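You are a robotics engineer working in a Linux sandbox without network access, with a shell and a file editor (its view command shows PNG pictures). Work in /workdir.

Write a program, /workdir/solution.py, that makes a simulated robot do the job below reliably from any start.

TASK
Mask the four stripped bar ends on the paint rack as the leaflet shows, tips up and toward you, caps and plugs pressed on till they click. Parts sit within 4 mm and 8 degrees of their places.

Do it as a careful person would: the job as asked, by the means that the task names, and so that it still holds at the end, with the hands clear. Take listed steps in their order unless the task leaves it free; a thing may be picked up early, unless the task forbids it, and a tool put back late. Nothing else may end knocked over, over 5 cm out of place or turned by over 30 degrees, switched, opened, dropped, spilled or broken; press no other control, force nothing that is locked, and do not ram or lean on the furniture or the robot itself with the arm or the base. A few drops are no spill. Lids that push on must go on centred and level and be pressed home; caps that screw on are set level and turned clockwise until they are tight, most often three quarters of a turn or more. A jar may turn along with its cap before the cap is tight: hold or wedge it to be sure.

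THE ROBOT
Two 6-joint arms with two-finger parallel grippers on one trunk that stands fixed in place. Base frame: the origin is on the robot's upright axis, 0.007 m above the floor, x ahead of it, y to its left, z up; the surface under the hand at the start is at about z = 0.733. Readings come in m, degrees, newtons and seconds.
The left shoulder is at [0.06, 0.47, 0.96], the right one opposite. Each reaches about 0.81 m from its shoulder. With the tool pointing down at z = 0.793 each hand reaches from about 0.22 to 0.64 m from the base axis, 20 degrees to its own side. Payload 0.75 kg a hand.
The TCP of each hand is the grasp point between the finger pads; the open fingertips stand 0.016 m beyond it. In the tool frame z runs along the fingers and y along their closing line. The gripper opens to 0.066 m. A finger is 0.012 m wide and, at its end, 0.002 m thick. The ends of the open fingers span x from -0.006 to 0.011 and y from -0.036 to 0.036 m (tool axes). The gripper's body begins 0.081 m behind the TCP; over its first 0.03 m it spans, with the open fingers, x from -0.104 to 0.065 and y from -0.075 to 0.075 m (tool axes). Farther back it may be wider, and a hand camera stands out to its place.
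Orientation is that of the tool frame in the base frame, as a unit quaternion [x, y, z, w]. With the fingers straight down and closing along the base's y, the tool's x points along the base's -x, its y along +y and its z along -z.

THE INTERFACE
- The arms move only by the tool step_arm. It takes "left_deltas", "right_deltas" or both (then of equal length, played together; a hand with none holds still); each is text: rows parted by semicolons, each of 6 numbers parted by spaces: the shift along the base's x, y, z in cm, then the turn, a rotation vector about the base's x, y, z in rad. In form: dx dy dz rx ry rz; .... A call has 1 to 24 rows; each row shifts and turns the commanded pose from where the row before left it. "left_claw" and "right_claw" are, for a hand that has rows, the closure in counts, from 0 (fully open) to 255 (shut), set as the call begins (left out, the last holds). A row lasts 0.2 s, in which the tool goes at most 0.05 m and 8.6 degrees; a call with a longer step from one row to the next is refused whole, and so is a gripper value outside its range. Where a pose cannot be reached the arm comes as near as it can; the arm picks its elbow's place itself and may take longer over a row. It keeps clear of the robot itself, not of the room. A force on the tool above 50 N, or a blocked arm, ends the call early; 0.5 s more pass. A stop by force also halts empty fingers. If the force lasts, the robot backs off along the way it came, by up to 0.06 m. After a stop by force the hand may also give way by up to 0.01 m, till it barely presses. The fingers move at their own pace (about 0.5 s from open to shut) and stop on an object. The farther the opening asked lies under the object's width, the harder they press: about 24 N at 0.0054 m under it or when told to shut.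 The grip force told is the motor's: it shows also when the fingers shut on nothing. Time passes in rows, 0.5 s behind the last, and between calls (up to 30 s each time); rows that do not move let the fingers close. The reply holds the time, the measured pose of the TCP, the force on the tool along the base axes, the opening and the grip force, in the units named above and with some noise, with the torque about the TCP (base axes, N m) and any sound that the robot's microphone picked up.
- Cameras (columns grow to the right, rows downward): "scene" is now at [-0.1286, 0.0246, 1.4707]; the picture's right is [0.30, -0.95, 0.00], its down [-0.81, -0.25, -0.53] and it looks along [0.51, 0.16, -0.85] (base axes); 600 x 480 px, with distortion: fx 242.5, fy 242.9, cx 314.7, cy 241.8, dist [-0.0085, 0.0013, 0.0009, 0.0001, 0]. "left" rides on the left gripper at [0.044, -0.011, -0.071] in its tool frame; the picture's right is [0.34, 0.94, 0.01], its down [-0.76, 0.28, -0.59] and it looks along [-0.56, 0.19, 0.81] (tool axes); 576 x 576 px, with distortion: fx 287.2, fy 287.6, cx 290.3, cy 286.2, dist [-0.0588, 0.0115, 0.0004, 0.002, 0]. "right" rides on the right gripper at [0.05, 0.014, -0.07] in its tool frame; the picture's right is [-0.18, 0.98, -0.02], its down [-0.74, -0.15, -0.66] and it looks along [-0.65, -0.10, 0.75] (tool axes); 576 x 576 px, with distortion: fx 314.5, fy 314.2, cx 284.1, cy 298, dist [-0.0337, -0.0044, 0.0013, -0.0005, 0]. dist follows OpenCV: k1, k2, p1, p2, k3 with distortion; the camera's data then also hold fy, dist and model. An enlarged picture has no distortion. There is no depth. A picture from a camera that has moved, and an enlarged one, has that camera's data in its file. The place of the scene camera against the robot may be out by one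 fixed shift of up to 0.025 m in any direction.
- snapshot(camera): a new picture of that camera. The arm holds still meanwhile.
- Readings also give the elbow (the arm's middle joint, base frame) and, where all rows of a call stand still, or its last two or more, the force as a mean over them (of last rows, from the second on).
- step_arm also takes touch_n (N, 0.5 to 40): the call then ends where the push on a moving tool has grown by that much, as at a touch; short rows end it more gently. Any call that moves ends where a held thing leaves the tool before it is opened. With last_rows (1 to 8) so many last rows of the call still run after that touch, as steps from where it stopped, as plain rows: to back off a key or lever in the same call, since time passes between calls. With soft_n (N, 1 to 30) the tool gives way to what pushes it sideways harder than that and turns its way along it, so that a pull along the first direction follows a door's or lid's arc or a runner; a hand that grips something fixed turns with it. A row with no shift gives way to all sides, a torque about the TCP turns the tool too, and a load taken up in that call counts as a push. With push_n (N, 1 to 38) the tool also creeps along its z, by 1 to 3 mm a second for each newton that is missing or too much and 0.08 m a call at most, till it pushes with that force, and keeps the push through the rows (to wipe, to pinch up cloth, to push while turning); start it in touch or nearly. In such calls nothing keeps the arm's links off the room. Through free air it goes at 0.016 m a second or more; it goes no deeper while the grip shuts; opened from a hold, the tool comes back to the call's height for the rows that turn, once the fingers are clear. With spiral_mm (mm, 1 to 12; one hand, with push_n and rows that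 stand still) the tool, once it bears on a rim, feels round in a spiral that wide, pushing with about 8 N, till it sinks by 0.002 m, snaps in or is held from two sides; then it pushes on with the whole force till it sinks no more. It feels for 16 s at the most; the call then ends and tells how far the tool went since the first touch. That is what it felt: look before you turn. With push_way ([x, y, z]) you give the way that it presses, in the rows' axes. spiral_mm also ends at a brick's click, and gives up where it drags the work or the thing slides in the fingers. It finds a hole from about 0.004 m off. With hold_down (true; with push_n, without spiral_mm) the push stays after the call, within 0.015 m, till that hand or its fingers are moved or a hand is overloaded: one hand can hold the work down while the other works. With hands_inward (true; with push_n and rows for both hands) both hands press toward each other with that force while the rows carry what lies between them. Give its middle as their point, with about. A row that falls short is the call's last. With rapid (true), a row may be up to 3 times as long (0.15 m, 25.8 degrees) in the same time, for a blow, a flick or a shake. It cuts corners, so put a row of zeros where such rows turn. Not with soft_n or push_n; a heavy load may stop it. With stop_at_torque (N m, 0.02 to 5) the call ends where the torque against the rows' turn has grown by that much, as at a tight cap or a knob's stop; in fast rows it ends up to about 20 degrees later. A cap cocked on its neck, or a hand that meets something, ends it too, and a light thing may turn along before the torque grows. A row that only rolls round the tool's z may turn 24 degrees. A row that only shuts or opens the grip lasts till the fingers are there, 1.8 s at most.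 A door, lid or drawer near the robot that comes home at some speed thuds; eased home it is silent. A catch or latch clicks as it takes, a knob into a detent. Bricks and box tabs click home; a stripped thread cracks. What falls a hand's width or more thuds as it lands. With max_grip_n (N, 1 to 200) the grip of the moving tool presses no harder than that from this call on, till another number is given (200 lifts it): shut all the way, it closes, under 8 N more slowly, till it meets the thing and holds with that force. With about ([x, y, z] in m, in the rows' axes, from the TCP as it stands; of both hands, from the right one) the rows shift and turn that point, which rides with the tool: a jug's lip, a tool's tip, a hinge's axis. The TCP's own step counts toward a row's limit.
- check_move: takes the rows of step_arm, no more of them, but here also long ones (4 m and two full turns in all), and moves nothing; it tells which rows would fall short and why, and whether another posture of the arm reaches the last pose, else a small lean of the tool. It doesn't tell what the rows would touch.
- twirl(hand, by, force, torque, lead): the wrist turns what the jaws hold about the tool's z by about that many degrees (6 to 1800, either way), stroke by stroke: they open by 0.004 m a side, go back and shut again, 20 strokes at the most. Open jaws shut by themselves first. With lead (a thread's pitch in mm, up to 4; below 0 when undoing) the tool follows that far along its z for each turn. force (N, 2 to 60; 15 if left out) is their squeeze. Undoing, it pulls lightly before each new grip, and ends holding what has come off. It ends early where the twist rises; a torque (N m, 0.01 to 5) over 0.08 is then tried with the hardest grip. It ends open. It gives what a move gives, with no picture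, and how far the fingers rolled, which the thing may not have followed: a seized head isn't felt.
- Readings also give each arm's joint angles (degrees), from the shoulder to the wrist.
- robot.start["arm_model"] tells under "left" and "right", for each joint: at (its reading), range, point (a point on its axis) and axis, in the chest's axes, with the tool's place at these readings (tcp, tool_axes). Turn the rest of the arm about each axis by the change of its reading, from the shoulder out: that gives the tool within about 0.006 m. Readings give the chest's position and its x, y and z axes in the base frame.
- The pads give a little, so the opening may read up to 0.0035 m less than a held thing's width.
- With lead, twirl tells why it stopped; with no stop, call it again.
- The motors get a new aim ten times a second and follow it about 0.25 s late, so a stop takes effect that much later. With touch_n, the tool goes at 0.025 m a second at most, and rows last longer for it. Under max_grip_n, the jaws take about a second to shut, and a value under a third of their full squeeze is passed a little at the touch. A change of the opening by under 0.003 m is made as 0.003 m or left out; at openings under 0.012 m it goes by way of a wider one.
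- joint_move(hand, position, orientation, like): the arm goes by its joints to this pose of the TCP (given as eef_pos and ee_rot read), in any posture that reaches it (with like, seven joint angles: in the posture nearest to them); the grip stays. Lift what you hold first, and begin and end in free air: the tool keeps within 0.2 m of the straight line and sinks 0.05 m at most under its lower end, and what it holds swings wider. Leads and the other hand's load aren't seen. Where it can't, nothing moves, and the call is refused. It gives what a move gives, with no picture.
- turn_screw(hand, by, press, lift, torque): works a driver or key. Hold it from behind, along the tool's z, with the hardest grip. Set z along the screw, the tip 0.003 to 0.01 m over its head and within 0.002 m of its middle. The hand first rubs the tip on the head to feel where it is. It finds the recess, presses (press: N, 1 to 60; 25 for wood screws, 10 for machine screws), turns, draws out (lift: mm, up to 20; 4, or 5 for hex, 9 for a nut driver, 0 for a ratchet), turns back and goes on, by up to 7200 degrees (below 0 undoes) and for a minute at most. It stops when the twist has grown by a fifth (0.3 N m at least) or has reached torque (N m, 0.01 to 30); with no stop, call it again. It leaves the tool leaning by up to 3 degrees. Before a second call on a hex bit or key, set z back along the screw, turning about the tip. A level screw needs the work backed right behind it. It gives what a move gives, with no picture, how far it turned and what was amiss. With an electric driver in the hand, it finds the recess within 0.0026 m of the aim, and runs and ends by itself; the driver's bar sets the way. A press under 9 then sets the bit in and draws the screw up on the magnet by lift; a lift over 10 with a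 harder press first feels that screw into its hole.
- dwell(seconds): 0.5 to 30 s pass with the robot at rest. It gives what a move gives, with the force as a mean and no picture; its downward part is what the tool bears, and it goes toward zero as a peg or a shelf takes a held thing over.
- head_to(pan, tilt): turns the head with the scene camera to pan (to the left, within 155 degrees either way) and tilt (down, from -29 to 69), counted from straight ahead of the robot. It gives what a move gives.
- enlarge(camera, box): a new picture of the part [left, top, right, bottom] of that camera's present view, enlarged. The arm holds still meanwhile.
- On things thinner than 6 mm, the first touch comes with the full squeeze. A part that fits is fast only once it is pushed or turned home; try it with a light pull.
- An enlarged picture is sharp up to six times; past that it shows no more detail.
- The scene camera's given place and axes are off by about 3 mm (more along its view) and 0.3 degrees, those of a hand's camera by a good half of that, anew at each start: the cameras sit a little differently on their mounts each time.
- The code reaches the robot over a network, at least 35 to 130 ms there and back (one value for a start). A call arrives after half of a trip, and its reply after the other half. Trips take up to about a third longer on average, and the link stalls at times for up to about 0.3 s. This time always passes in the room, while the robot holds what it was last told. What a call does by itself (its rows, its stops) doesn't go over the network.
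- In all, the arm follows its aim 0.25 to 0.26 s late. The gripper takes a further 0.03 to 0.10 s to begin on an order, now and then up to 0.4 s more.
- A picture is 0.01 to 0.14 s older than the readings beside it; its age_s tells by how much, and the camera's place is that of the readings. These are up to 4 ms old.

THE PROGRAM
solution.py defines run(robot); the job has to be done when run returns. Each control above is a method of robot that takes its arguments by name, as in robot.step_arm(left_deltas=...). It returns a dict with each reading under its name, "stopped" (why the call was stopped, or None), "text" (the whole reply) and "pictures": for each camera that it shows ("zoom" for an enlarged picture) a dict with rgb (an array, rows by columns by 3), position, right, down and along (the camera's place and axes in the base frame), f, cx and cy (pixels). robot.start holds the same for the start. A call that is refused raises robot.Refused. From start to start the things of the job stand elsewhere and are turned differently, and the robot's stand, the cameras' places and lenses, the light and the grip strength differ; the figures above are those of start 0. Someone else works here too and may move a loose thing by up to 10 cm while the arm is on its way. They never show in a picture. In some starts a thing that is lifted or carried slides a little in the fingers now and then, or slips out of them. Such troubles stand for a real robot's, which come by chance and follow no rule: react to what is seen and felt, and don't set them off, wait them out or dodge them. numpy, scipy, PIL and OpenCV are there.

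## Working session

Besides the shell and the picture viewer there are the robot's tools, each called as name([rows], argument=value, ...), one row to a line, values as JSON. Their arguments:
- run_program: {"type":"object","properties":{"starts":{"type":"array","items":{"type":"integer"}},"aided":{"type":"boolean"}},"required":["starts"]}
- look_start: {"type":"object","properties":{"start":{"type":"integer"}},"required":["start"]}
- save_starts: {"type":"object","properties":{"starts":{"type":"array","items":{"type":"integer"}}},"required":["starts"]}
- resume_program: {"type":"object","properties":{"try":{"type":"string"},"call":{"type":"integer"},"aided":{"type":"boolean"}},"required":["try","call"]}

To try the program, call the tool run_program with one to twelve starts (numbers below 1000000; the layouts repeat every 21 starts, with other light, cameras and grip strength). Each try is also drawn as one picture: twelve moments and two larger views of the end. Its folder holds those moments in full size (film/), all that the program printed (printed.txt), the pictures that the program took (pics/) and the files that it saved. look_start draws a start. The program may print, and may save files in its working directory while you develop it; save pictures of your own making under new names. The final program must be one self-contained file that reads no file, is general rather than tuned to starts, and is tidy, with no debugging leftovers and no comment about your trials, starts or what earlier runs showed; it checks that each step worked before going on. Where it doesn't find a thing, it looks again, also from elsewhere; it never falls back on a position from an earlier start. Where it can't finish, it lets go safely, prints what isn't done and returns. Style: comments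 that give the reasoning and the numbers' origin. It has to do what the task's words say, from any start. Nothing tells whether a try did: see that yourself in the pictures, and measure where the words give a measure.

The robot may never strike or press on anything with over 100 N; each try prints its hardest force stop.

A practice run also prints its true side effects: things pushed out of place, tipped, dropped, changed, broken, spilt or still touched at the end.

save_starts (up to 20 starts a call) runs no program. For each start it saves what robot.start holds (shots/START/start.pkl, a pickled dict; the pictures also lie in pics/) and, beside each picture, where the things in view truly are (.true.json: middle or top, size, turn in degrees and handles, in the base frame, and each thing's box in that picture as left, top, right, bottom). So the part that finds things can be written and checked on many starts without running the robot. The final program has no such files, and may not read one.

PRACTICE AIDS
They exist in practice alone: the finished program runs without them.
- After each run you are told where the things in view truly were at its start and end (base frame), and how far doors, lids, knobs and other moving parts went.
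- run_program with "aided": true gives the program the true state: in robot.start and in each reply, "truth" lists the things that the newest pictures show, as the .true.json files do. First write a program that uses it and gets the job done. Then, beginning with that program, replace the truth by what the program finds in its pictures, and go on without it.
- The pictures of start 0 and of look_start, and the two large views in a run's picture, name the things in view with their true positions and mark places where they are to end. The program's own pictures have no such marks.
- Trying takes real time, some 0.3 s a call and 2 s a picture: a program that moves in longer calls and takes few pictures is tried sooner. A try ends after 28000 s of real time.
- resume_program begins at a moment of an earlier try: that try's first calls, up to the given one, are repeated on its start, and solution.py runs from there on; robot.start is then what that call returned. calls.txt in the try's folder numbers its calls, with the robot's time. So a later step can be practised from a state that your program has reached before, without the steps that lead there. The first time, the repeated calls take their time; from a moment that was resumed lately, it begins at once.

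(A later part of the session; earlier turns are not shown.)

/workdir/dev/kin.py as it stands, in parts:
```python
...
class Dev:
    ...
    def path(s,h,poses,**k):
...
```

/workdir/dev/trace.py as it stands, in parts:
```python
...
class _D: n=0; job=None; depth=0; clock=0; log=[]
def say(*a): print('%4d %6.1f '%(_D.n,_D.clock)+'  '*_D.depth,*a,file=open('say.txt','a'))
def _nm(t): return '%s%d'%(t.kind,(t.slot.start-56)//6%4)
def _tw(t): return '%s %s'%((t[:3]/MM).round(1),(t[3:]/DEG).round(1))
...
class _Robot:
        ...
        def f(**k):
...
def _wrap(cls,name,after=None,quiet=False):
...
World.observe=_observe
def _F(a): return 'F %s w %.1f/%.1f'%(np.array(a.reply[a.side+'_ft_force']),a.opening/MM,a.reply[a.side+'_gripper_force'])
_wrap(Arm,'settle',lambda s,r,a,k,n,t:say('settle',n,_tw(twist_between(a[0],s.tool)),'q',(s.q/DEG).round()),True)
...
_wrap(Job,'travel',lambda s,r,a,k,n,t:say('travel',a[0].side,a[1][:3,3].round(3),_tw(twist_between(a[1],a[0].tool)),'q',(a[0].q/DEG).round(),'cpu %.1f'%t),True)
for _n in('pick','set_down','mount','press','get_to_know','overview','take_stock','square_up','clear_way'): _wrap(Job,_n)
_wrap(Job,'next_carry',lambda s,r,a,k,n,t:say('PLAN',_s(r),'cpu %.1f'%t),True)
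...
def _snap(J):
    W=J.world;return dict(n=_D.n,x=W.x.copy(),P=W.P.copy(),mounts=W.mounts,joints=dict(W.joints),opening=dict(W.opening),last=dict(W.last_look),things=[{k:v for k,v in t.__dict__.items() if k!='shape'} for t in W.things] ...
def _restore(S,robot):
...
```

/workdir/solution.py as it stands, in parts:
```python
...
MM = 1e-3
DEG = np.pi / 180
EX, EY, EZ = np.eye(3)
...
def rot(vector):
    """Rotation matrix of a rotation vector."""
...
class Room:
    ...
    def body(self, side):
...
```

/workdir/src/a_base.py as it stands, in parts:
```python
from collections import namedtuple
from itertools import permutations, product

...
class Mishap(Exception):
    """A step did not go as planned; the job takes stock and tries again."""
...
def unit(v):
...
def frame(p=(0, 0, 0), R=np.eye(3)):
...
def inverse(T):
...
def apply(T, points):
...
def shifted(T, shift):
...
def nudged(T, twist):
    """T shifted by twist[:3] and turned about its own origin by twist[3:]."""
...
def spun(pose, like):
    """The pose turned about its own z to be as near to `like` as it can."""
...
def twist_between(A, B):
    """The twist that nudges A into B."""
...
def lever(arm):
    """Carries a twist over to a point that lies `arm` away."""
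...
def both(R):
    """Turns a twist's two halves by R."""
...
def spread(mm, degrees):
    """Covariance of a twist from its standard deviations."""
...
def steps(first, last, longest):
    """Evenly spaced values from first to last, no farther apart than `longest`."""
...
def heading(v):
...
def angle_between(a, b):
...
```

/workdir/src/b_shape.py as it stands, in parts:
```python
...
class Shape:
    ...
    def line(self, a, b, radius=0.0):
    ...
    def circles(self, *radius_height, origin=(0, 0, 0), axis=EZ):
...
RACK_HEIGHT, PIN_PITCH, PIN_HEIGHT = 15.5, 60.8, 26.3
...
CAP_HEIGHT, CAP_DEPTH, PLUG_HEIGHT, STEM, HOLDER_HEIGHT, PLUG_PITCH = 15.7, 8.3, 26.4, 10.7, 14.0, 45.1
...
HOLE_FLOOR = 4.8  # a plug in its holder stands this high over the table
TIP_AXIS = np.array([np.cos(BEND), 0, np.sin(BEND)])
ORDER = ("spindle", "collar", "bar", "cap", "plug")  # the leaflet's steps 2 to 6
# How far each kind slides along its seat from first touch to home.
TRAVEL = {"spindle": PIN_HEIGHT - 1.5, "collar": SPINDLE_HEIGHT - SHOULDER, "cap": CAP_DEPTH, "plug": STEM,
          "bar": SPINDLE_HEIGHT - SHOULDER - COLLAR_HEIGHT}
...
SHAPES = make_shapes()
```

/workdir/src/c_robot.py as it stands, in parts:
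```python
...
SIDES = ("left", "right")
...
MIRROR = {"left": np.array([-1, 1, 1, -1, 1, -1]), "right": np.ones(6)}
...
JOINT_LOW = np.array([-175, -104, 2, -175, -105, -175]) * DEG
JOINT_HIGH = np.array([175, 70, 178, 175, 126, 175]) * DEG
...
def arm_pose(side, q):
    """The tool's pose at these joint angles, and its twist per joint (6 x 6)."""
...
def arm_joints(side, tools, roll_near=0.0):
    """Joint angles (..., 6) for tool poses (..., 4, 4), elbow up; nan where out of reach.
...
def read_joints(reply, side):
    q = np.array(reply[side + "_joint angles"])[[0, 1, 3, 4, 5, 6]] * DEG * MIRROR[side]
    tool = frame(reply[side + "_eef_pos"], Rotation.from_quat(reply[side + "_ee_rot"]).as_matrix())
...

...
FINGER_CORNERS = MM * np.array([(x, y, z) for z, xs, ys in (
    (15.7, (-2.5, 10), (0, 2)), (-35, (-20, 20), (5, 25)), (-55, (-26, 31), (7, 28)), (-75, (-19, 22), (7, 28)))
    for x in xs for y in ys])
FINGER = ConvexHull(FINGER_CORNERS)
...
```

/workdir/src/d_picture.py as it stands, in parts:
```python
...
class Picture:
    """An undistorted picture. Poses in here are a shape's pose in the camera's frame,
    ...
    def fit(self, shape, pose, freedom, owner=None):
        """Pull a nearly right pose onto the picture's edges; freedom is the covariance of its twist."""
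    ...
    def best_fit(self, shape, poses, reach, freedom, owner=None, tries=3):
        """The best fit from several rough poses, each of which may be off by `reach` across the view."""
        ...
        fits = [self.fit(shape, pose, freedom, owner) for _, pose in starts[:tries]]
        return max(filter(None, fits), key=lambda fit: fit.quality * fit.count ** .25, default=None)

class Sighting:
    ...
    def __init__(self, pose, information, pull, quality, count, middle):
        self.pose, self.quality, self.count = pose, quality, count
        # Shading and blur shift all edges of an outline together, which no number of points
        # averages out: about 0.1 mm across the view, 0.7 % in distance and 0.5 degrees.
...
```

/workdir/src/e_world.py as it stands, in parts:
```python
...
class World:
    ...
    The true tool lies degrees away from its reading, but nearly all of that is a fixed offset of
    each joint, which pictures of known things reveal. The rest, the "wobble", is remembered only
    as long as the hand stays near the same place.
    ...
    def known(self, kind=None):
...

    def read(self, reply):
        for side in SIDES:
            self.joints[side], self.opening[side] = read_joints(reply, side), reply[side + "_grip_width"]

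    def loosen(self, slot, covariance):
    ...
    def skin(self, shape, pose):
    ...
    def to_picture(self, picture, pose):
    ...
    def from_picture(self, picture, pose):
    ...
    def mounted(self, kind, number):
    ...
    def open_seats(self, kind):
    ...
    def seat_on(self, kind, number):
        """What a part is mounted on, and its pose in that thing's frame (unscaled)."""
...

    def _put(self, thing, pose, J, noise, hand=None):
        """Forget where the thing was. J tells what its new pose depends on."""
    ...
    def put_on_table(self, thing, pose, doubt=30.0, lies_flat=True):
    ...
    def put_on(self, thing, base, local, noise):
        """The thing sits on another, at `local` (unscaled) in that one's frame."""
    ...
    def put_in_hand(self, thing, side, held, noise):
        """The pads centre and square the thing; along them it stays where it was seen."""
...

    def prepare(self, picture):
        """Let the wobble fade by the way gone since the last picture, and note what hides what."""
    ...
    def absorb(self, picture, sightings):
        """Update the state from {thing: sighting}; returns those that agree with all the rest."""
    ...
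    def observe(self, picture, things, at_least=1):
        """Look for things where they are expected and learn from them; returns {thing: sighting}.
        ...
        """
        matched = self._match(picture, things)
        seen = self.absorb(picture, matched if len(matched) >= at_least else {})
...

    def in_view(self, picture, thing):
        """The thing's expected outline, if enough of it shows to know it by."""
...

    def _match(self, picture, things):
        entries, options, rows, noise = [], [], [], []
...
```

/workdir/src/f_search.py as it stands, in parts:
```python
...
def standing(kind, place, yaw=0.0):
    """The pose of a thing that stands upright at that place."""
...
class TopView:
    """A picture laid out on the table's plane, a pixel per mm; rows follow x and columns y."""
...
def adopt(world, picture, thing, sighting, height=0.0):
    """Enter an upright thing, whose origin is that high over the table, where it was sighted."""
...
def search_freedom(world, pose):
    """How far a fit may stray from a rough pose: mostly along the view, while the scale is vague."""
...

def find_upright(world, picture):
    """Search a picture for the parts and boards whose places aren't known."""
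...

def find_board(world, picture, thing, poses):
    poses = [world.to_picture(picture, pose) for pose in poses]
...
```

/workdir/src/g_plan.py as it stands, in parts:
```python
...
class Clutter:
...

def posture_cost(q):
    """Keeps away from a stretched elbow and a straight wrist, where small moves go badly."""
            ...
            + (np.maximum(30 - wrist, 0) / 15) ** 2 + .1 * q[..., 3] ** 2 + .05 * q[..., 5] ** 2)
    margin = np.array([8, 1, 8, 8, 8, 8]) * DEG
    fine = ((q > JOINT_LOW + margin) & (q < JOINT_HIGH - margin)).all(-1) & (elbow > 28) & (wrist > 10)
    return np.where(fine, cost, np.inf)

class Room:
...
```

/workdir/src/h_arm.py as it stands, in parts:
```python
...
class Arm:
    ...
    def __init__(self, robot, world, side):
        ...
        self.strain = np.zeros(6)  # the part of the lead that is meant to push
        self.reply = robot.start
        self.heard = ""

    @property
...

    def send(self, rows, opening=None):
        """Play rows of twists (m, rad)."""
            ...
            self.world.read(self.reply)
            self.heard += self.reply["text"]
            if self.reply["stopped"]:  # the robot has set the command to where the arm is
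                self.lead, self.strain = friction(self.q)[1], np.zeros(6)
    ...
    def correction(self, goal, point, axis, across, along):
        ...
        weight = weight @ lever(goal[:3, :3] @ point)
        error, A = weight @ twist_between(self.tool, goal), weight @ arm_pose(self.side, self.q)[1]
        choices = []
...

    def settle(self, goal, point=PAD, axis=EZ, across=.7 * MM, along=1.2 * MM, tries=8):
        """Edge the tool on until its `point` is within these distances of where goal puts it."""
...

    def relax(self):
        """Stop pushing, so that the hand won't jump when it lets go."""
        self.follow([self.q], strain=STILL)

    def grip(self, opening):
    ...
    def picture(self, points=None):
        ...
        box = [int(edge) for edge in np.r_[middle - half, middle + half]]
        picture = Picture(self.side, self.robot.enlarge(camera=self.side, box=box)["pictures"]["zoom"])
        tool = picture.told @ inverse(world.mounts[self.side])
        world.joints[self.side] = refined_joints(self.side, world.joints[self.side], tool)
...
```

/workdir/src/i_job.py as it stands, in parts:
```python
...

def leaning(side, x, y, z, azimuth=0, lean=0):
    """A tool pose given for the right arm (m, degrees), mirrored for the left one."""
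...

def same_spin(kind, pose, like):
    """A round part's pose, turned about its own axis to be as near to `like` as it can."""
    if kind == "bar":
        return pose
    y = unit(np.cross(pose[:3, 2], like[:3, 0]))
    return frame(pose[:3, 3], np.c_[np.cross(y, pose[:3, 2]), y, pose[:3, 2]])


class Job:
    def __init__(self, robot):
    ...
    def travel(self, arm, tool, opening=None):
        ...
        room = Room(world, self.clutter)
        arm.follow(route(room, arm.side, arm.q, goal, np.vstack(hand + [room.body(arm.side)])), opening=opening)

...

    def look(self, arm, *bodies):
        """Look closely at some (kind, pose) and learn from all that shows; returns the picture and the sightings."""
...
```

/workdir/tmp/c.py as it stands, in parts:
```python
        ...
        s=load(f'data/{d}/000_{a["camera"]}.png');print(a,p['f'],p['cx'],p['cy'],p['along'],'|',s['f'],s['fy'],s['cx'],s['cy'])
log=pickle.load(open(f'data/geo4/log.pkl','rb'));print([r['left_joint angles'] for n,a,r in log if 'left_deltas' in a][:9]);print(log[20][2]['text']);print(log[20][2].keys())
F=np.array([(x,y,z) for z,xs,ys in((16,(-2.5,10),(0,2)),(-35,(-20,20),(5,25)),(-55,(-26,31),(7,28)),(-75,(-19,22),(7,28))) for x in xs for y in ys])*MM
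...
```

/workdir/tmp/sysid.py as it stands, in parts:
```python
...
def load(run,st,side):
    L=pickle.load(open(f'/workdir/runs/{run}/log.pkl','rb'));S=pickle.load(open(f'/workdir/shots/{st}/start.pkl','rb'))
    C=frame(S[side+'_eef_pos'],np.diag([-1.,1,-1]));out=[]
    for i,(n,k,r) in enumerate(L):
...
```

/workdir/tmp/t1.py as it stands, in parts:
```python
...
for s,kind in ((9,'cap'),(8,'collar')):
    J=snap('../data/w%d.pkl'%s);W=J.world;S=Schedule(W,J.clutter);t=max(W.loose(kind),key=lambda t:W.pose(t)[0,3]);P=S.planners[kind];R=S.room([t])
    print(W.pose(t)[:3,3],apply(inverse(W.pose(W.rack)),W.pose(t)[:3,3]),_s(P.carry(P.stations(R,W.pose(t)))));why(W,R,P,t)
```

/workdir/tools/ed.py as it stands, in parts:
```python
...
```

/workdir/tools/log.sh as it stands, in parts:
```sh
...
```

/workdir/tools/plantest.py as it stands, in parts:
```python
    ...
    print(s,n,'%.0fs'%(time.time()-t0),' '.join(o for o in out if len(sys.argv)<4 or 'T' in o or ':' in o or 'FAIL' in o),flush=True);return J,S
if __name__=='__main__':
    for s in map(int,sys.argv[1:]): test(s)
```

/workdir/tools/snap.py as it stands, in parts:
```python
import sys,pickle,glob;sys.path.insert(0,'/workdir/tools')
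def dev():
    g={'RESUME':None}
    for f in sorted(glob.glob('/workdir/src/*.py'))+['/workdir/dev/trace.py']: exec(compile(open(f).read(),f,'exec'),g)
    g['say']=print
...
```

```bash
cd /workdir && python - <<'E'
exec(open('tools/ed.py').read())
# ---- search
between('f','def find_upright(world, picture):','def find_board','''def is_taken(world, place):
    return any(np.linalg.norm(world.pose(thing)[:3, 3] - place) < .015 for thing in world.known() if thing.kind in ORDER)


def find_at(world, picture, kind, places, height=0.0):
    """Enter the missing parts of a kind at those of the places where one shows best."""
    found = []
    for place in places:
        if not is_taken(world, place):
            yaws = np.arange(0, 360, 3) * DEG if kind == "bar" else [0]
            poses = [world.to_picture(picture, standing(kind, place, yaw)) for yaw in yaws]
            sighting = picture.best_fit(SHAPES[kind], poses, 3 * MM, search_freedom(world, poses[0]))
            if sighting and sighting.quality > (.42 if kind == "bar" else .52):
                found.append((sighting, place))
    for sighting, place in sorted(found, key=lambda entry: -entry[0].quality):
        if world.missing(kind) and not is_taken(world, place):
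            adopt(world, picture, world.missing(kind)[0], sighting, height)


def find_upright(world, picture):
    """Search a picture for the boards and upright parts whose places aren't known."""
    for kind in ("cap", "collar", "spindle", "bar"):
        if world.missing(kind):
            find_at(world, picture, kind, TopView(world, picture).circles(kind)[:12 if kind == "bar" else 50])
    if not world.rack.known:  # it faces the robot
        boards = TopView(world, picture).boards(31.1, 122.2, RACK_HEIGHT, np.arange(-36, 37, 1.2) * DEG)
        find_board(world, picture, world.rack, [standing("rack", *board) for board in boards[:12]])
    holes = np.outer([-1.5, -.5, .5, 1.5], EY * PLUG_PITCH * world.scale * MM)
    if not world.holder.known:  # it is under a row of plugs, or at any angle under a last one
        tops = TopView(world, picture).circles("plug")[:10]
        rows = [(a, heading(b - a) + np.pi / 2) for a, b in combinations(tops, 2)
                if abs(np.linalg.norm(b - a) / (PLUG_PITCH * world.scale * MM) - [1, 2, 3]).min() < .12]
        rows = rows or product(tops[:2], np.arange(0, 180, 2) * DEG)
        find_board(world, picture, world.holder, [standing("holder", *row) @ frame(hole) for row in rows for hole in holes])
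    if world.holder.known and world.missing("plug"):
        floor = HOLE_FLOOR * world.scale * MM
        find_at(world, picture, "plug", apply(world.pose(world.holder), holes + EZ * floor), floor)


''')
sub('a','from itertools import permutations','from itertools import combinations, permutations')
sub('e','''    def read(self, reply):''','''    def missing(self, kind):
        return [thing for thing in self.things if thing.kind == kind and not thing.known]

    def held(self, side):
        return next((thing for thing in self.known() if thing.hand == side), None)

    def read(self, reply):''')
sub('e','''    def prepare(self, picture):''','''    def put_on_seat(self, thing, number, proud=0.0):
        """The part is on its seat, about that far short of home. All these fits have some play."""
        base, local = self.seat_on(thing.kind, number)
        local = spun(local, inverse(self.pose(base)) @ self.pose(thing)) @ frame(EZ * proud / self.scale)
        turn = both(self.pose(base) @ local)
        self.put_on(thing, base, local, turn @ spread([.4, .4, 1.5], [1.5, 1.5, 3]) @ turn.T)
        thing.seat = number

    def jostle(self, number):
        """What is mounted over a pin was touched: it may have rocked in its play and swung round."""
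        pivot = self.seat("bar", number)[:3, 3]
        J = np.zeros((len(self.x), 6))
        for thing in self.known():
            if thing.seat == number:
                J[thing.slot] = lever(self.pose(thing)[:3, 3] - pivot)
                self.loosen(thing.slot, spread(.3, .7))
        self.P += J @ spread(.3, [.8, .8, 3]) @ J.T

    def prepare(self, picture):''')
sub('e','''    def in_view(self, picture, thing):''','''    def sight(self, picture, thing, poses, reach):
        """The best fit to a thing that is near one of these poses, if it is a convincing one."""
        poses = [self.to_picture(picture, pose) for pose in poses]
        sighting = picture.best_fit(thing.shape, poses, reach, spread(2, 3), thing, tries=4)
        return sighting if sighting and sighting.quality > .36 else None

    def in_view(self, picture, thing):''')
# ---- arm
sub('h','''        self.reply = robot.start
        self.heard = ""
''','''        self.reply = robot.start
        self.clicked = False
''')
sub('h','''            self.heard += self.reply["text"]
''','''            self.listen(self.reply)
''')
sub('h','''    def send(self, rows''','''    def listen(self, reply):
        self.clicked |= any(sound in str(reply.get("heard")) for sound in ("snap", "click"))

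    def send(self, rows''')
between('h','''        error, A = weight @ twist_between(self.tool, goal)''','''    def settle(''','''        now, per_joint = arm_pose(self.side, self.q)
        error, A = weight @ twist_between(self.tool, goal), weight @ per_joint
        choices = []
        for big in product((0, 1), repeat=3):
            used, change, rest = A * np.r_[big, 1, 1, 1], np.zeros(6), error
            for _ in range(2):
                change += np.linalg.solve(used.T @ used + np.eye(6) / (8 * DEG) ** 2, used.T @ rest)
                rest = error - weight @ twist_between(now, arm_pose(self.side, self.q + change)[0])
            choices.append((rest @ rest + np.sum((used * SCATTER) ** 2) / 2, tuple(change)))
        return max(np.linalg.norm(error[:3]), np.linalg.norm(error[3:]) / 1.5), self.q + min(choices)[1]

''')
sub('h','''    def relax(self):''','''    def bear_on(self, q, direction, point, most):
        """From these joint angles push harder and harder, up to `most` newtons or till it clicks."""
        band, sag = friction(q)
        for force in range(3, most + 1, 3):
            if self.clicked:
                break
            self.strain = self.pushing(direction * force, point)
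            command = q + self.strain + np.clip(2 * self.strain, -band, band) - sag
            try:
                self.send(self.rows([self.q + self.lead - sag, command]) + [STILL])
            except Mishap:  # the robot's own limit ends the push
                return
            self.lead = command + sag - self.q
        self.relax()

    def relax(self):''')
sub('h','''        self.follow([self.q], strain=STILL)
''','''        if self.strain.any() or (abs(self.lead) > friction(self.q)[0] + .7 * DEG).any():
            self.follow([self.q], strain=STILL)
''')
sub('h','''        picture = Picture(self.side, self.robot.enlarge(camera=self.side, box=box)["pictures"]["zoom"])
''','''        reply = self.robot.enlarge(camera=self.side, box=box)
        self.listen(reply)
        picture = Picture(self.side, reply["pictures"]["zoom"])
''')
# ---- job
between('i','ORDER = (','def leaning','''# How far under its width the grip is told to close on each kind, in mm. 3 mm gives about 6 N,
# which leaves the thin cap round; 8 mm gives the full force.
SQUEEZE = {"spindle": 8, "collar": 6, "bar": 8, "cap": 3, "plug": 8}
CLICKING = ("cap", "plug")


''')
between('i','def same_spin','class Job','''def same_spin(kind, pose, like):
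    """A part's pose with the spin of `like`, if the part is round."""
    return pose if kind == "bar" else spun(pose, like)


''')
sub('i','room.body(arm.side)','body_points(world, arm.side)')
between('i','    def look(self',None,'''    def look(self, arm, *bodies, but=None):
        """Look closely at some (kind, pose) and learn from what shows; returns the picture and the sightings."""
        picture = arm.picture(np.vstack([self.world.skin(SHAPES[kind], pose)[::10] for kind, pose in bodies]))
        return picture, self.world.observe(picture, [thing for thing in self.world.known() if thing is not but])

    def look_at_held(self, arm, thing, *bodies):
        """See how a part sits in the fingers, where it may have slid or swung."""
        world = self.world
        held = inverse(arm.tool) @ world.pose(thing)
        to_origin = lever(held[:3, 3] - PAD)
        world.loosen(thing.slot, to_origin @ spread([.6, .1, .6], [.4, 1.2, .4]) @ to_origin.T)
        picture, seen = self.look(arm, (thing.kind, world.pose(thing)), *bodies, but=thing)
        poses = [arm.tool @ frame(PAD + EZ * slid * MM, rot(EY * swing * DEG)) @ frame(-PAD) @ held
                 for slid in (-4, 0, 4) for swing in range(-28, 29, 4)]
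        near = world.match(picture, [thing]).get(thing)
        wide = world.sight(picture, thing, poses, 8 * MM)
        if wide and (not near or wide.merit > 1.2 * near.merit):
            world.put_in_hand(thing, arm.side, inverse(arm.tool) @ world.from_picture(picture, wide.pose), spread(3, 4))
            near = wide
        if not near or not world.absorb(picture, {thing: near}):
            raise Mishap("the %s doesn't show in the hand" % thing.kind)

    def inspect(self, arm, thing):
        """Look whether a part that was left on its seat is all the way on."""
        world, kind, number = self.world, thing.kind, thing.seat
        world.jostle(number)
        seat, travel = spun(world.seat(kind, number), world.pose(thing)), TRAVEL[kind] * world.scale * MM
        picture, _ = self.look(arm, (kind, seat), (kind, seat @ frame(EZ * travel)), but=thing)
        seat = spun(world.seat(kind, number), seat)
        poses = [seat @ frame(EZ * proud, rot(EZ * yaw * DEG))
                 for proud in steps(0, travel, 3 * MM) for yaw in ((-4, 0, 4) if kind == "bar" else (0,))]
        sighting = world.sight(picture, thing, poses, 2 * MM)
        if sighting:
            world.put_on_seat(thing, number, (inverse(seat) @ world.from_picture(picture, sighting.pose))[2, 3])
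        if not sighting or not world.absorb(picture, {thing: sighting}):
            thing.known = False
            raise Mishap("the %s doesn't show on its seat" % kind)
        thing.home = world.proud(thing) < 2 * MM and (arm.clicked or kind not in CLICKING)

    def take_stock(self):
        """Look over the whole table for what has moved or gone missing."""
        world = self.world
        picture = self.overview()
        seen = world.observe(picture, world.known())
        for thing in world.known():
            if thing is not world.rack and thing.seat is None and thing not in seen and world.in_view(picture, thing):
                thing.known = False
        world.prepare(picture)
        find_upright(world, picture)
        if any(world.missing(kind) for kind in ORDER):
            raise RuntimeError("missing")

    # ---- handling

    def approach(self, arm, thing, carry, opening, way=None):
        """Hover over a part and look at it; returns the exact tool pose for the carry and the way back from it."""
        world, tool = self.world, carry.start @ inverse(carry.held)
        way = way_up(tool) if way is None else way
        self.park(*(side for side in SIDES if side != arm.side))
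        self.travel(arm, shifted(tool, way), opening)
        world.loosen(thing.slot, spread([.7, .7, 0], [0, 0, .5]))
        if thing not in self.look(arm, (thing.kind, carry.start))[1] and thing.seat is None:
            thing.known = False
            raise Mishap("the %s isn't where it was" % thing.kind)
        return same_spin(thing.kind, world.pose(thing), carry.start) @ inverse(carry.held), way

    def descend(self, arm, tool, way):
        if arm.correction(shifted(tool, way), PAD, unit(way), 3 * MM, .02)[0] > 1:
            arm.line(shifted(tool, .8 * way))
        arm.line(shifted(tool, unit(way) * MM), 8 * MM)
        arm.settle(tool, across=1 * MM, along=1 * MM)

    def grips(self, arm, kind):
        """Whether the opening is that of a held part; the pads give by up to 3.5 mm."""
        width = WIDTH[kind] * self.world.scale * MM
        return max(width - 4.5 * MM, width - (SQUEEZE[kind] - .7) * MM, .7 * MM) < arm.opening < width + 2 * MM

    def let_go(self, arm, kind, way):
        arm.relax()
        arm.grip(WIDTH[kind] * self.world.scale * MM + 2 * PLAY)
        arm.line(shifted(arm.tool, way))

    def pick(self, arm, thing, carry):
        world, kind = self.world, thing.kind
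        width = WIDTH[kind] * world.scale * MM
        tool, way = self.approach(arm, thing, carry, width + 2 * PLAY)
        self.descend(arm, tool, way)
        arm.grip(width - SQUEEZE[kind] * MM)
        if not self.grips(arm, kind):
            self.let_go(arm, kind, way)
            raise Mishap("the fingers missed the %s" % kind)
        held = inverse(arm.tool) @ tool @ carry.held
        turn = rot(EY * twist_between(carry.held, held)[4])
        slid = (apply(held @ inverse(carry.held), PAD) - PAD) * [1, 0, 1]
        held = frame(PAD + slid, turn) @ frame(-PAD) @ carry.held
        to_origin = lever(held[:3, 3] - PAD)
        world.put_in_hand(thing, arm.side, held, to_origin @ spread([.5, .4, .5], [1, 1.5, 1]) @ to_origin.T)
        arm.line(shifted(arm.tool, way))
        self.look_at_held(arm, thing)

    def aim(self, arm, thing, pose):
        """The tool pose that puts the held part at this pose, and the part's origin in the tool."""
        now = self.world.pose(thing)
        held = inverse(arm.tool) @ now
        return same_spin(thing.kind, pose, now) @ inverse(held), held[:3, 3]

    def bring(self, arm, thing, carry, way):
        """Carry the held part to that far short of the carry's end."""
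        held = same_spin(thing.kind, inverse(arm.tool) @ self.world.pose(thing), carry.held)
        self.travel(arm, shifted(carry.end @ inverse(held), way))

    def set_down(self, arm, thing, carry):
        world, kind = self.world, thing.kind
        self.bring(arm, thing, carry, EZ * 20 * MM)
        with suppress(Mishap):  # even a part that doesn't show is safest on the table
            self.look_at_held(arm, thing)
        tool, point = self.aim(arm, thing, carry.end)
        arm.line(shifted(tool, EZ * 3 * MM), 8 * MM)
        arm.settle(shifted(tool, EZ * 3 * MM), point, across=3 * MM, along=2 * MM)
        arm.line(tool, strain=STILL)
        pose = world.pose(thing)
        world.put_on_table(thing, frame(np.r_[pose[:2, 3], carry.end[2, 3]], carry.end[:3, :3]), 2)
        self.let_go(arm, kind, way_up(tool))

    def line_up(self, arm, thing, number):
        """Hold a part 2 mm before its seat, by pictures that show both.

        Returns the tool's pose with the part home, the part's origin in the tool, and the seat's axis.
        """
        world, kind = self.world, thing.kind
        travel = TRAVEL[kind] * world.scale * MM
        for gap, across in ((8 * MM, 2 * MM), (2 * MM, .7 * MM)):
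            self.look_at_held(arm, thing, (kind, world.seat(kind, number) @ frame(EZ * travel / 3)))
            seat = world.seat(kind, number)
            axis, (home, point) = seat[:3, 2], self.aim(arm, thing, seat)
            goal = shifted(home, axis * (travel + gap))
            if not np.isfinite(posture_cost(arm.joints_for(home, arm.q[3]), spare=0)):
                raise Mishap("the %s has turned too far in the fingers" % kind)
            if gap > 5 * MM:
                arm.line(goal, 6 * MM)
            arm.settle(goal, point, axis, across, gap / 4 + 1.3 * MM)
        return home, point, axis

    def slide(self, arm, home, point, axis, travel, end):
        """Edge a held part along its seat till it is `end` short of home; returns whether it has entered.

        Steps are short till it is past the chamfers. Where it stalls it gets a push of a few newtons.
        """
        stalls, before, step = 0, np.inf, 0
        for _ in range(24):
            off = apply(arm.tool, point) - apply(home, point)
            left = off @ axis
            entered = left < travel - min(5 * MM, .6 * (travel - end))
            stalls += step > 0 and before - left < .25 * step
            if left < end + .9 * MM or stalls > (4 if entered else 3):
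                break
            before, step = left, min(left - end, 7 * MM if entered else 2.5 * MM)
            if left > travel and np.linalg.norm(off - left * axis) > 1.3 * MM:
                step = 0
            q = arm.correction(shifted(home, axis * (left - step)), point, axis, (1.2 if entered else .6) * MM, MM)[1]
            arm.follow([q], strain=arm.pushing(-axis * (3 if entered else 1.5) * max(stalls - 1, 0), point))
        return entered

    def mount(self, arm, thing, carry, number):
        world, kind = self.world, thing.kind
        way, travel = way_off(world, kind, carry.end), TRAVEL[kind] * world.scale * MM
        self.bring(arm, thing, carry, way)
        arm.clicked = False
        for _ in range(3):
            home, point, axis = self.line_up(arm, thing, number)
            if self.slide(arm, home, point, axis, travel, let_go_at(world, kind)):
                break
            arm.relax()
            arm.line(shifted(home, way))
            world.jostle(number)
        else:
            raise Mishap("the %s doesn't go on" % kind)
        if kind == "plug":
            arm.bear_on(arm.correction(home, point, axis, MM, MM)[1], -axis, point, 15)
        world.put_on_seat(thing, number)
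        self.let_go(arm, kind, way - axis * let_go_at(world, kind))
        self.inspect(arm, thing)

    def press(self, thing):
        """Press a mounted part home with the fingertips. A grip would slip on the thin cap."""
        world, kind = self.world, thing.kind
        planner = Planner(world, kind, presses(kind, world.scale))
        axis = world.seat(kind, thing.seat)[:3, 2]
        room = Room(world, self.clutter, [thing, world.mounted("spindle", thing.seat)])
        carry = planner.carry(planner.stations(room, world.pose(thing), axis * .025))
        if not carry.side:
            raise Mishap("no hand can get at the %s to press it" % kind)
        arm, tip = self.arms[carry.side], TIP_CORNERS[1]
        tool, way = self.approach(arm, thing, carry, planner.ways.opening, axis * .025)
        arm.clicked = False
        arm.line(shifted(tool, axis * 3 * MM), 8 * MM)
        arm.settle(shifted(tool, axis * 2.5 * MM), tip, axis, 1.5 * MM, 2 * MM)
        q = arm.correction(shifted(tool, -axis * MM), tip, axis, MM, MM)[1]
        arm.follow([q], strain=STILL)
        arm.bear_on(q, -axis, tip, 33 if kind in CLICKING else 9)
        arm.line(shifted(tool, way))
        self.inspect(arm, thing)

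    def square_up(self, bar):
        """Swing a mounted bar end square to the rack, by closing the fingers where its tube should be."""
        world, planner = self.world, self.schedule.planners["bar"]
        carry = planner.carry(planner.stations(Room(world, self.clutter, [bar]), world.pose(bar)))
        if not carry.side:
            raise Mishap("no hand can get at a bar end to square it")
        arm = self.arms[carry.side]
        tool, way = self.approach(arm, bar, carry, planner.ways.opening)
        self.descend(arm, tool, way)
        arm.grip(WIDTH["bar"] * world.scale * MM - 3 * MM)
        goal = spun(world.pose(bar), world.seat("bar", bar.seat)) @ inverse(carry.held)
        for _ in range(2):
            arm.line(goal, 4 * MM, strain=STILL)
        world.swing(bar.seat, -world.skew(bar))
        self.let_go(arm, "bar", way)
        self.inspect(arm, bar)

    # ---- the whole

    def next_carry(self, kind):
        return self.schedule.next_carry(kind)

    def next_step(self):
        """Do the first thing that is still to be done; False if there is none."""
        world = self.world
        for kind in ORDER:
            for thing in world.known(kind):
                if thing.seat is not None and not thing.home and self.tries["press", thing] < 3:
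                    self.tries["press", thing] += 1
                    self.press(thing)
                    return True
            if world.open_seats(kind):
                thing, carry, number = self.next_carry(kind)
                arm = self.arms[carry.side]
                self.pick(arm, thing, carry)
                if number is None:
                    self.set_down(arm, thing, carry)
                else:
                    self.mount(arm, thing, carry, number)
                return True
        self.take_stock()
        for bar in world.known("bar"):
            # One degree is 2 mm at the plug.
            if abs(world.skew(bar)) > 1.0 * DEG and self.tries["square", bar] < 3:
                self.tries["square", bar] += 1
                self.square_up(bar)
                return True
        return False

    def recover(self):
        """Set down whatever is still held, and find out how things stand."""
        world = self.world
        for arm in self.arms.values():
            arm.relax()
            thing = world.held(arm.side)
            if thing and self.grips(arm, thing.kind):
                ways = self.schedule.planners[thing.kind].ways
                ways = Ways((inverse(arm.tool) @ world.pose(thing))[None], np.zeros(1), ways.opening)
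                carry = Planner(world, thing.kind, ways, [arm.side]).to_table(
                    self.schedule.room(done=ORDER), upright_poses(thing.kind))
                self.set_down(arm, thing, carry)
            elif thing:
                thing.known = False
        self.take_stock()

    def fresh(self):
        self.schedule = Schedule(self.world, self.clutter)
        self.tries = Counter()

    def run(self):
        self.get_to_know()
        self.fresh()
        for attempt in range(8):
            try:
                if attempt:
                    self.recover()
                while self.next_step():
                    pass
                return
            except Mishap as mishap:
                print("Trying again:", mishap)


def run(robot):
    cv2.setNumThreads(1)
    Job(robot).run()
''')
sub('a','from collections import namedtuple\n','from collections import Counter, namedtuple\nfrom contextlib import suppress\n')
s=open('src/e_world.py').read().replace('self._match(','self.match(').replace('def _match(','def match(');open('src/e_world.py','w').write(s)
sub('d','return max(filter(None, fits), key=lambda fit: fit.quality * fit.count ** .25, default=None)','return max(filter(None, fits), key=lambda fit: fit.merit, default=None)')
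sub('d','''        self.pose, self.quality, self.count = pose, quality, count
''','''        self.pose = pose
        self.quality = quality                 # the share of its outline that lies on edges
        self.merit = quality * count ** .25  # the same, with a longer outline counting for more
''')
sub('e','''    def _put(self''','''    def proud(self, thing):
        """How far a mounted part is short of home."""
        return (inverse(self.seat(thing.kind, thing.seat)) @ self.pose(thing))[2, 3]

    def skew(self, bar):
        """The angle by which a mounted bar end is off square."""
        return heading((inverse(self.seat("bar", bar.seat)) @ self.pose(bar))[:3, 0])

    def _put(self''')
sub('e','''    def jostle(self, number):''','''    def swing(self, number, angle):
        """What is mounted over a pin was turned about it."""
        pivot = self.seat("bar", number)
        for thing in self.known():
            if thing.seat == number:
                pose = pivot @ frame(R=rot(EZ * angle)) @ inverse(pivot) @ self.pose(thing)
                self.x[thing.slot], thing.turn = np.r_[pose[:3, 3], 0, 0, 0], pose[:3, :3]

    def jostle(self, number):''')
sub('g','def posture_cost(q):','def posture_cost(q, spare=1):')
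sub('g','''    margin = np.array([8, 1, 8, 8, 8, 8]) * DEG
    fine = ((q > JOINT_LOW + margin) & (q < JOINT_HIGH - margin)).all(-1) & (elbow > 28) & (wrist > 10)
''','''    margin = spare * np.array([8, 1, 8, 8, 8, 8]) * DEG
    fine = ((q > JOINT_LOW + margin) & (q < JOINT_HIGH - margin)).all(-1) & (elbow > 22 + 6 * spare) & (wrist > 5 + 5 * spare)
''')
# ---- trace
sub('dev/trace.py',"for _n in('pick',","""_wrap(Job,'inspect',lambda s,r,a,k,n,t:say('inspect',_nm(a[1]),'proud %.1f'%(s.world.proud(a[1])/MM),'home',a[1].home,'click',a[0].clicked,'skew',[round(s.world.skew(b)/DEG,1) for b in s.world.known('bar') if b.seat==a[1].seat]),True)
_wrap(World,'sight',lambda s,r,a,k,n,t:say('sight',_nm(a[1]),r and 'q %.2f'%r.quality,r and _tw(both(s.pose(a[1]).T)@twist_between(s.pose(a[1]),s.from_picture(a[0],r.pose)))) or setattr(_D,'pic',a[0]),True)
_wrap(Job,'look_at_held',lambda s,r,a,k,n,t:say('held',_nm(a[1]),_tw(s.world.x[a[1].slot]),'w %.1f'%(a[0].opening/MM)),True)
def _trail(name,fmt):
    cls=Job if hasattr(Job,name) else Arm;f=getattr(cls,name)
    def g(self,*a,**k):
        arm=a[0] if cls is Job else self;out=[];snd=arm.send
        def send(*b,**kk):
            try: snd(*b,**kk)
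            finally: out.append(fmt(arm,a))
        arm.send=send
        try: return f(self,*a,**k)
        finally: del arm.send;say(name,' '.join(out))
    setattr(cls,name,g)
def _off(arm,home,point,axis): d=(apply(arm.tool,point)-apply(home,point))/MM;return '%.1f/%.1f'%(d@axis,np.linalg.norm(d-(d@axis)*axis))
_trail('slide',lambda arm,a:_off(arm,*a[1:4])+'*'*int(arm.strain.any()))
_trail('bear_on',lambda arm,a:_off(arm,arm_pose(arm.side,a[0])[0],a[2],-a[1])+':%.0fN'%(-np.array(arm.reply[arm.side+'_ft_force'])@a[1]))
for _n in('pick','recover','drag',""")
sub('dev/trace.py',"if k not in('robot','world','reply','lens')}","if k not in('robot','world','reply','lens','send')}")
E
cat > tools/mock.py <<'E'
# usage: mock.py layout [event ...]   idealised robot + ray-cast pictures; logs in tmp/mockN/
import sys,os,time,pickle,shutil,json,glob;sys.path.insert(0,'/workdir/tools')
from snap import *;G=dev()['G'];globals().update({k:v for k,v in G.items() if not k.startswith('__')})
COL=dict(rack=(200,170,90),holder=(190,160,90),spindle=(190,140,95),collar=(20,140,140),bar=(200,200,205),cap=(230,100,20),plug=(230,200,20))
def cast(shape,eye,d):
    best=np.full(len(d),np.inf);N=np.zeros((len(d),3))
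    def hit(t,ok,n):
        m=ok&(t>0)&(t<best);best[m]=t[m];N[m]=n(m) if callable(n) else n
    for tb in shape.tubes:
        a=tb[3:6];o=eye-tb[:3]+a*1e-4;L=tb[6]+2e-4;ro=tb[7]+1e-4;ri=max(tb[8]-1e-4,0);oa=o@a;da=d@a+1e-12;op=o-oa*a;A=(d*d).sum(1)-da**2;B=d@op;C=op@op
        for r,sg in((ro,-1),(ri,1)):
            if r: disc=B*B-A*(C-r*r);t=(-B+sg*np.sqrt(np.abs(disc)))/A;h=oa+t*da;hit(t,(disc>0)&(h>0)&(h<L),lambda m:-sg*(op+t[m,None]*(d[m]-da[m,None]*a))/r*(.55 if sg>0 else 1))
        for h,sg in((0,-1),(L,1)): t=(h-oa)/da;rr=C+2*B*t+A*t*t;hit(t,(rr<ro*ro)&(rr>ri*ri),sg*a)
    for P in shape.blocks:
        s=P[:,:3]@eye+P[:,3];r=d@P[:,:3].T+1e-12;t=-s/r;tin=np.where(r<0,t,-9);i=tin.argmax(1);t0=tin.max(1);hit(t0,t0<np.where(r>0,t,9).min(1),lambda m:P[i[m],:3])
    return best,N
class FS: tubes=[];blocks=[np.unique(FINGER.equations.round(7),axis=0)];skin=FINGER_CORNERS
class Mock:
    class Refused(Exception): pass
    def __init__(s,n,events=()):
        s.start=pickle.load(open('/workdir/shots/%d/start.pkl'%n,'rb'));J=snap('../data/w%d.pkl'%n);s.W=W=J.world;s.wide=J.wide;s.bare=J.clutter.bare;s.clutter=J.clutter;s.rng=np.random.default_rng(n)
        s.T={t:W.pose(t) for t in W.known()};s.held={h:None for h in SIDES};s.q={h:read_joints(s.start,h) for h in SIDES};s.off={h:s.rng.normal(size=6)*[.6,.3,.3,2,1,1.5]*DEG for h in SIDES}
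        s.cmd={h:arm_pose(h,s.q[h]-friction(s.q[h])[1])[0] for h in SIDES};s.w=dict(left=.066,right=.066);s.t=0;s.events=dict(e.split('=') for e in events);s.picks=0;s.snapped=set();s.hits=set()
    def tool(s,h): return arm_pose(h,s.q[h]+s.off[h])[0]
    def reply(s,**k):
        r=dict(clock=s.t,stopped=None,text='clock',pictures={});r.update(k)
        for h in SIDES:
            T=arm_pose(h,s.q[h])[0];r.update({h+'_eef_pos':T[:3,3].round(4),h+'_ee_rot':Rotation.from_matrix(T[:3,:3]).as_quat().round(3),h+'_joint angles':np.insert(s.q[h]*MIRROR[h]/DEG,2,0).round(1),h+'_grip_width':s.w[h],h+'_gripper_force':10.*bool(s.held[h]),h+'_ft_force':[0,0,0]})
        return r
    def place(s,t,T): s.T[t]=T;s.W.x[t.slot]=np.r_[T[:3,3],0,0,0];t.turn=T[:3,:3]
    def fall(s,t,T):
        sk=t.shape.skin*s.W.scale;c=sk.mean(0);d=-T[2,:3];hh=lambda d:((sk-c)@d.T).max(0)
        for a in [.05]*60+[.01]*20+[.002]*20: D=unit(np.vstack([d,d+a*unit(s.rng.normal(size=(40,3)))]));d=D[hh(D).argmin()]
        v=T[:3,:3]@d;ax=np.cross(v,-EZ);R=rot(unit(ax)*angle_between(v,-EZ))@T[:3,:3];p=apply(T,c)-R@c;p[2]=s.W.table-(sk@R[2]).min();s.place(t,frame(p,R))
    def release(s,h):
        t=s.held[h][0];s.held[h]=None;T=s.T[t]
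        for n in s.W.open_seats(t.kind):
            S=s.W.seat(t.kind,n);l=(inverse(S)@T)[:3,3]
            if np.hypot(*l[:2])<.003 and -.004<l[2]<TRAVEL[t.kind]*MM*s.W.scale: s.place(t,spun(S,T)@frame(R=rot(EZ*s.rng.normal()*1*DEG)));t.seat=n;return
        s.fall(t,T)
    def step_arm(s,**k):
        h='left' if 'left_deltas' in k else 'right';rows=np.array([r.split() for r in k[h+'_deltas'].split(';')],float);rows[:,:3]/=100;out={}
        assert len(rows)<=24 and np.linalg.norm(rows[:,:3],axis=1).max()<=.05 and np.linalg.norm(rows[:,3:],axis=1).max()<=.15
        if h+'_claw' in k:
            w=.066*(1-k[h+'_claw']/255)
            if s.held[h] and w>s.w[h]: s.release(h)
            if not s.held[h]:
                B=inverse(s.tool(h))
                for t,T in s.T.items():
                    L=apply(B@T,t.shape.skin*s.W.scale);y=L[(L[:,0]>-4)&(L[:,0]<11)&(L[:,2]<15.7)&(L[:,2]>-5)&(abs(L[:,1])<s.w[h]/2+0),1] if 0 else L[(L[:,0]>-.004)&(L[:,0]<.011)&(L[:,2]<.0157)&(L[:,2]>-.005)&(abs(L[:,1])<s.w[h]/2),1]
                    if len(y) and np.ptp(y)>w: s.held[h]=t,shifted(B@T,-EY*(y.max()+y.min())/2);w=max(np.ptp(y)-.001,w+.001);s.picks+=t.seat is None;t.seat=None;s.way=0;break
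                s.w[h]=w
        arm=G['_D'].job.arms[h]
        for row in rows:
            s.cmd[h]=nudged(s.cmd[h],row);qc=arm_joints(h,s.cmd[h],s.q[h][3]);s.t+=.2
            if not np.isfinite(qc).all(): print('UNREACHABLE',G['_D'].n);continue
            if arm.strain.any() or getattr(s,'strained',0): continue
            band,sag=friction(s.q[h]);band,sag=friction(qc+sag);s.q[h]=np.clip(s.q[h],qc+sag-band,qc+sag+band);T=s.tool(h)
            if s.held[h]:
                t,H=s.held[h];s.place(t,T@H);s.way+=np.linalg.norm(row[:3]);ev=s.events.get(str(s.picks),'')
                if s.way>.07 and ev[:4] in('slip','drop'):
                    del s.events[str(s.picks)]
                    if ev=='slip': s.held[h]=t,frame(PAD+[.002,0,.003],rot(EY*.15))@frame(-PAD)@H
                    else: s.held[h]=None;s.w[h]=max(0,s.w[h]-.006);a=[float(x) for x in ev[4:].split(',')];P=s.T[t];s.fall(t,frame([a[3],a[4],.8],rot(EZ*a[2]*DEG)@rot(EX*a[0]*DEG)@rot(EY*a[1]*DEG)));out['stopped']='the held thing left';s.cmd[h]=arm_pose(h,s.q[h])[0];break
            pts=apply(T,np.vstack([finger_points(s.w[h]),body_points(s.W,h)]))
            if pts[:,2].min()<s.W.table-.001: s.hits.add(('table',G['_D'].n))
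            if s.held[h] and np.linalg.norm(row[:3])>.012: pts=np.vstack([pts,s.W.skin(t.shape,s.T[t])[::5]])
            pts=pts[pts[:,2]<s.W.table+.13]
            for t,P in s.T.items():
                if len(pts) and not(s.held[h] and s.held[h][0] is t):
                    if not hasattr(t.shape,'tree'): t.shape.tree=cKDTree(t.shape.skin)
                    if t.shape.tree.query(apply(inverse(P),pts)/s.W.scale,distance_upper_bound=.001)[0].min()<1 and np.linalg.norm(row[:3])>.005: s.hits.add((nm(t),G['_D'].n))
        if arm.strain.any() or getattr(s,'strained',0):
            qc=qc-arm.strain;band,sag=friction(s.q[h]);s.q[h]=np.clip(s.q[h],qc+sag-band,qc+sag+band);s.strained=arm.strain.any();tip=apply(s.tool(h),PAD)
            for t,P in s.T.items():
                if t.kind in CLICKING and t not in s.snapped and np.linalg.norm(apply(P,EZ*.018)-tip)<.015 and abs(arm.strain).max()>1.4*DEG: s.snapped.add(t);out['heard']='snap'
        s.t+=.5;return s.reply(**out)
    def dwell(s,seconds): s.t+=seconds;return s.reply()
    def head_to(s,**k): return s.reply()
    def snapshot(s,camera): return dict(pictures={camera:s.enlarge(camera,[0,0,600,480] if camera=='scene' else [0,0,576,576])['pictures']['zoom']})
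    def enlarge(s,camera,box):
        d=s.start['pictures'][camera];Hh,Ww=d['rgb'].shape[:2];assert 0<=box[0]<box[2]<=Ww and 0<=box[1]<box[3]<=Hh,box;z=Ww/(box[2]-box[0]);f=d['f']*z;cx=(d['cx']-box[0])*z;cy=(d['cy']-box[1])*z
        if camera=='scene': told=s.wide.told;C=nudged(told,np.r_[.01,-.01,.005,.003,.004,0])
        else: told=arm_pose(camera,s.q[camera])[0]@s.W.mounts[camera];C=s.tool(camera)@shifted(s.W.mounts[camera],np.array([1,-1,1])*MM)
        v,u=np.mgrid[:Hh,:Ww];D=np.dstack([(u+.5-cx)/f,(v+.5-cy)/f,np.ones_like(u)])@C[:3,:3].T;eye=C[:3,3];depth=np.where(D[...,2]<-.01,(s.W.table-eye[2])/D[...,2],9)
        b=s.bare[s.clutter.cells((eye+D[::4,::4]*depth[::4,::4,None]).reshape(-1,3))].reshape(Hh//4,Ww//4);im=cv2.resize(np.where(b[...,None]>0,np.float32([110,85,70]),np.float32([60,90,70])),(Ww,Hh))
        bodies=[(t.shape,T@np.diag([s.W.scale]*3+[1]),COL[t.kind]) for t,T in s.T.items()]
        if camera!='scene': bodies+=[(FS,s.tool(camera)@np.diag([1,g,1,1])@frame(EY*s.w[camera]/2),(25,25,25)) for g in(1,-1)]
        for sh,T,col in bodies:
            P=apply(inverse(C)@T,sh.skin[::1 if sh is FS else 9])
            if P[:,2].max()<.01: continue
            px=f*P[:,:2]/np.maximum(P[:,2:],.005)+(cx,cy);m=8+.003*f/max(P[:,2].min(),.03);lo=np.clip(px.min(0)-m,0,(Ww,Hh)).astype(int);hi=np.clip(px.max(0)+m,0,(Ww,Hh)).astype(int)
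            if (hi<=lo).any(): continue
            w=np.s_[lo[1]:hi[1],lo[0]:hi[0]];B=np.linalg.inv(T);t,N=cast(sh,apply(B,eye),D[w].reshape(-1,3)@B[:3,:3].T);t=t.reshape(depth[w].shape);m=t<depth[w];depth[w][m]=t[m]
            N=N[m.ravel()];im[w][m]=np.array(col)*(.2+.35*np.linalg.norm(N,axis=1)+.4*(N@T[:3,:3].T)@unit(np.array([-.3,.2,1])))[:,None]
        im=np.clip(cv2.GaussianBlur(im,(0,0),.7),0,255).astype(np.uint8)
        return dict(pictures={'zoom':dict(rgb=im,f=f,cx=cx,cy=cy,position=told[:3,3],right=told[:3,0],down=told[:3,1],along=told[:3,2])})
if __name__=='__main__':
    n=int(sys.argv[1]);M=Mock(n,sys.argv[2:]);d='/workdir/runs/mock%d'%n;shutil.rmtree(d,True);os.makedirs(d);os.chdir(d);D=G['_D'];D.n=0
    G['say']=lambda *a:print('%4d %6.1f '%(D.n,D.clock)+'  '*D.depth,*a,file=open('say.txt','a'));t0=time.time();G['run'](M)
    print('mock',n,'calls',D.n,'%.0fs'%(time.time()-t0),'mounted',sum(t.seat is not None for t in M.T),'snapped',len(M.snapped),'skew',[round(float(M.W.skew(b)/DEG),1) for b in M.W.known('bar') if b.seat is not None],'hits',sorted(M.hits,key=lambda e:e[1])[:12])
E
export OMP_NUM_THREADS=1; python tools/worlds.py | cut -c1-18 | tr '\n' ';' ; timeout 450 python tools/mock.py 3; tools/log.sh mock3 | tail -12
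```

```text
0 22 [] z 0.733/0.;1 22 [] z 0.741/0.;2 22 [] z 0.736/0.;3 22 [] z 0.750/0.;4 22 [] z 0.741/0.;5 22 [] z 0.743/0.;6 22 [] z 0.743/0.;7 22 [] z 0.734/0.;8 22 [] z 0.736/0.;9 22 [] z 0.740/0.;10 22 [] z 0.747/0;11 22 [] z 0.749/0;12 22 [] z 0.739/0;13 22 [] z 0.741/0;14 22 [] z 0.737/0;15 22 [] z 0.739/0;16 22 [] z 0.745/0;17 22 [] z 0.743/0;18 22 [] z 0.749/0;19 22 [] z 0.738/0;mock 3 calls 538 60s mounted 20 snapped 8 skew [-0.8, 0.4, -0.3, 0.8] hits [('spindle2', 149), ('cap3', 334), ('cap2', 396), ('cap1', 439), ('holder3', 446), ('holder3', 467), ('holder3', 490), ('holder3', 513)]
 525 739.7 slide 10.3/0.2 7.9/0.4 5.8/0.2 3.2/0.2 0.1/0.3
 528 742.6 bear_on 0.1/0.3:0N 0.1/0.3:0N 0.1/0.3:0N
 529 743.5 grip 30.7 F [0 0 0] w 30.8/0.0
 530 745.4 line [0.4424 -0.1815 0.8686] [-0.1 0. 0.1] [-0. -0.1 -0.] F [0 0 0] w 30.8/0.0
 531 745.4 see right cap2:96/0 bar3:94/0 bar2:95/0 plug2:99/0 cap1:94/1 bar1:97/1 rack2:90/0 collar1:93/1 spindle1:98/0 wob [0.1 -0. 0.3] [-0. 0.1 0.]
 531 745.4 sight plug1 q 0.79 [-0.2 0.2 0.1] [0.1 -0.1 0.2]
 531 745.4 inspect plug1 proud 0.1 home True click True skew [np.float64(-0.2)]
 531 745.4 take_stock
 531 745.4 overview
 532 749.5 travel right [0.3 -0.45 1.06] [0. -0. -0.] [0.1 -0.1 -0.] q [5. -22. 113. 0. 90. 5.] cpu 0.0
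 538 749.5 see scene plug0:52/4 plug2:56/2 cap3:76/2 cap1:75/1 cap0:76/1 holder3:87/0 cap2:75/1 plug3:50/4 plug1:55/2 bar2:71/11 bar3:74/17 rack2:92/1 bar1:70/20 bar0:68/
 538 749.5 END cpu 60 real 60
```

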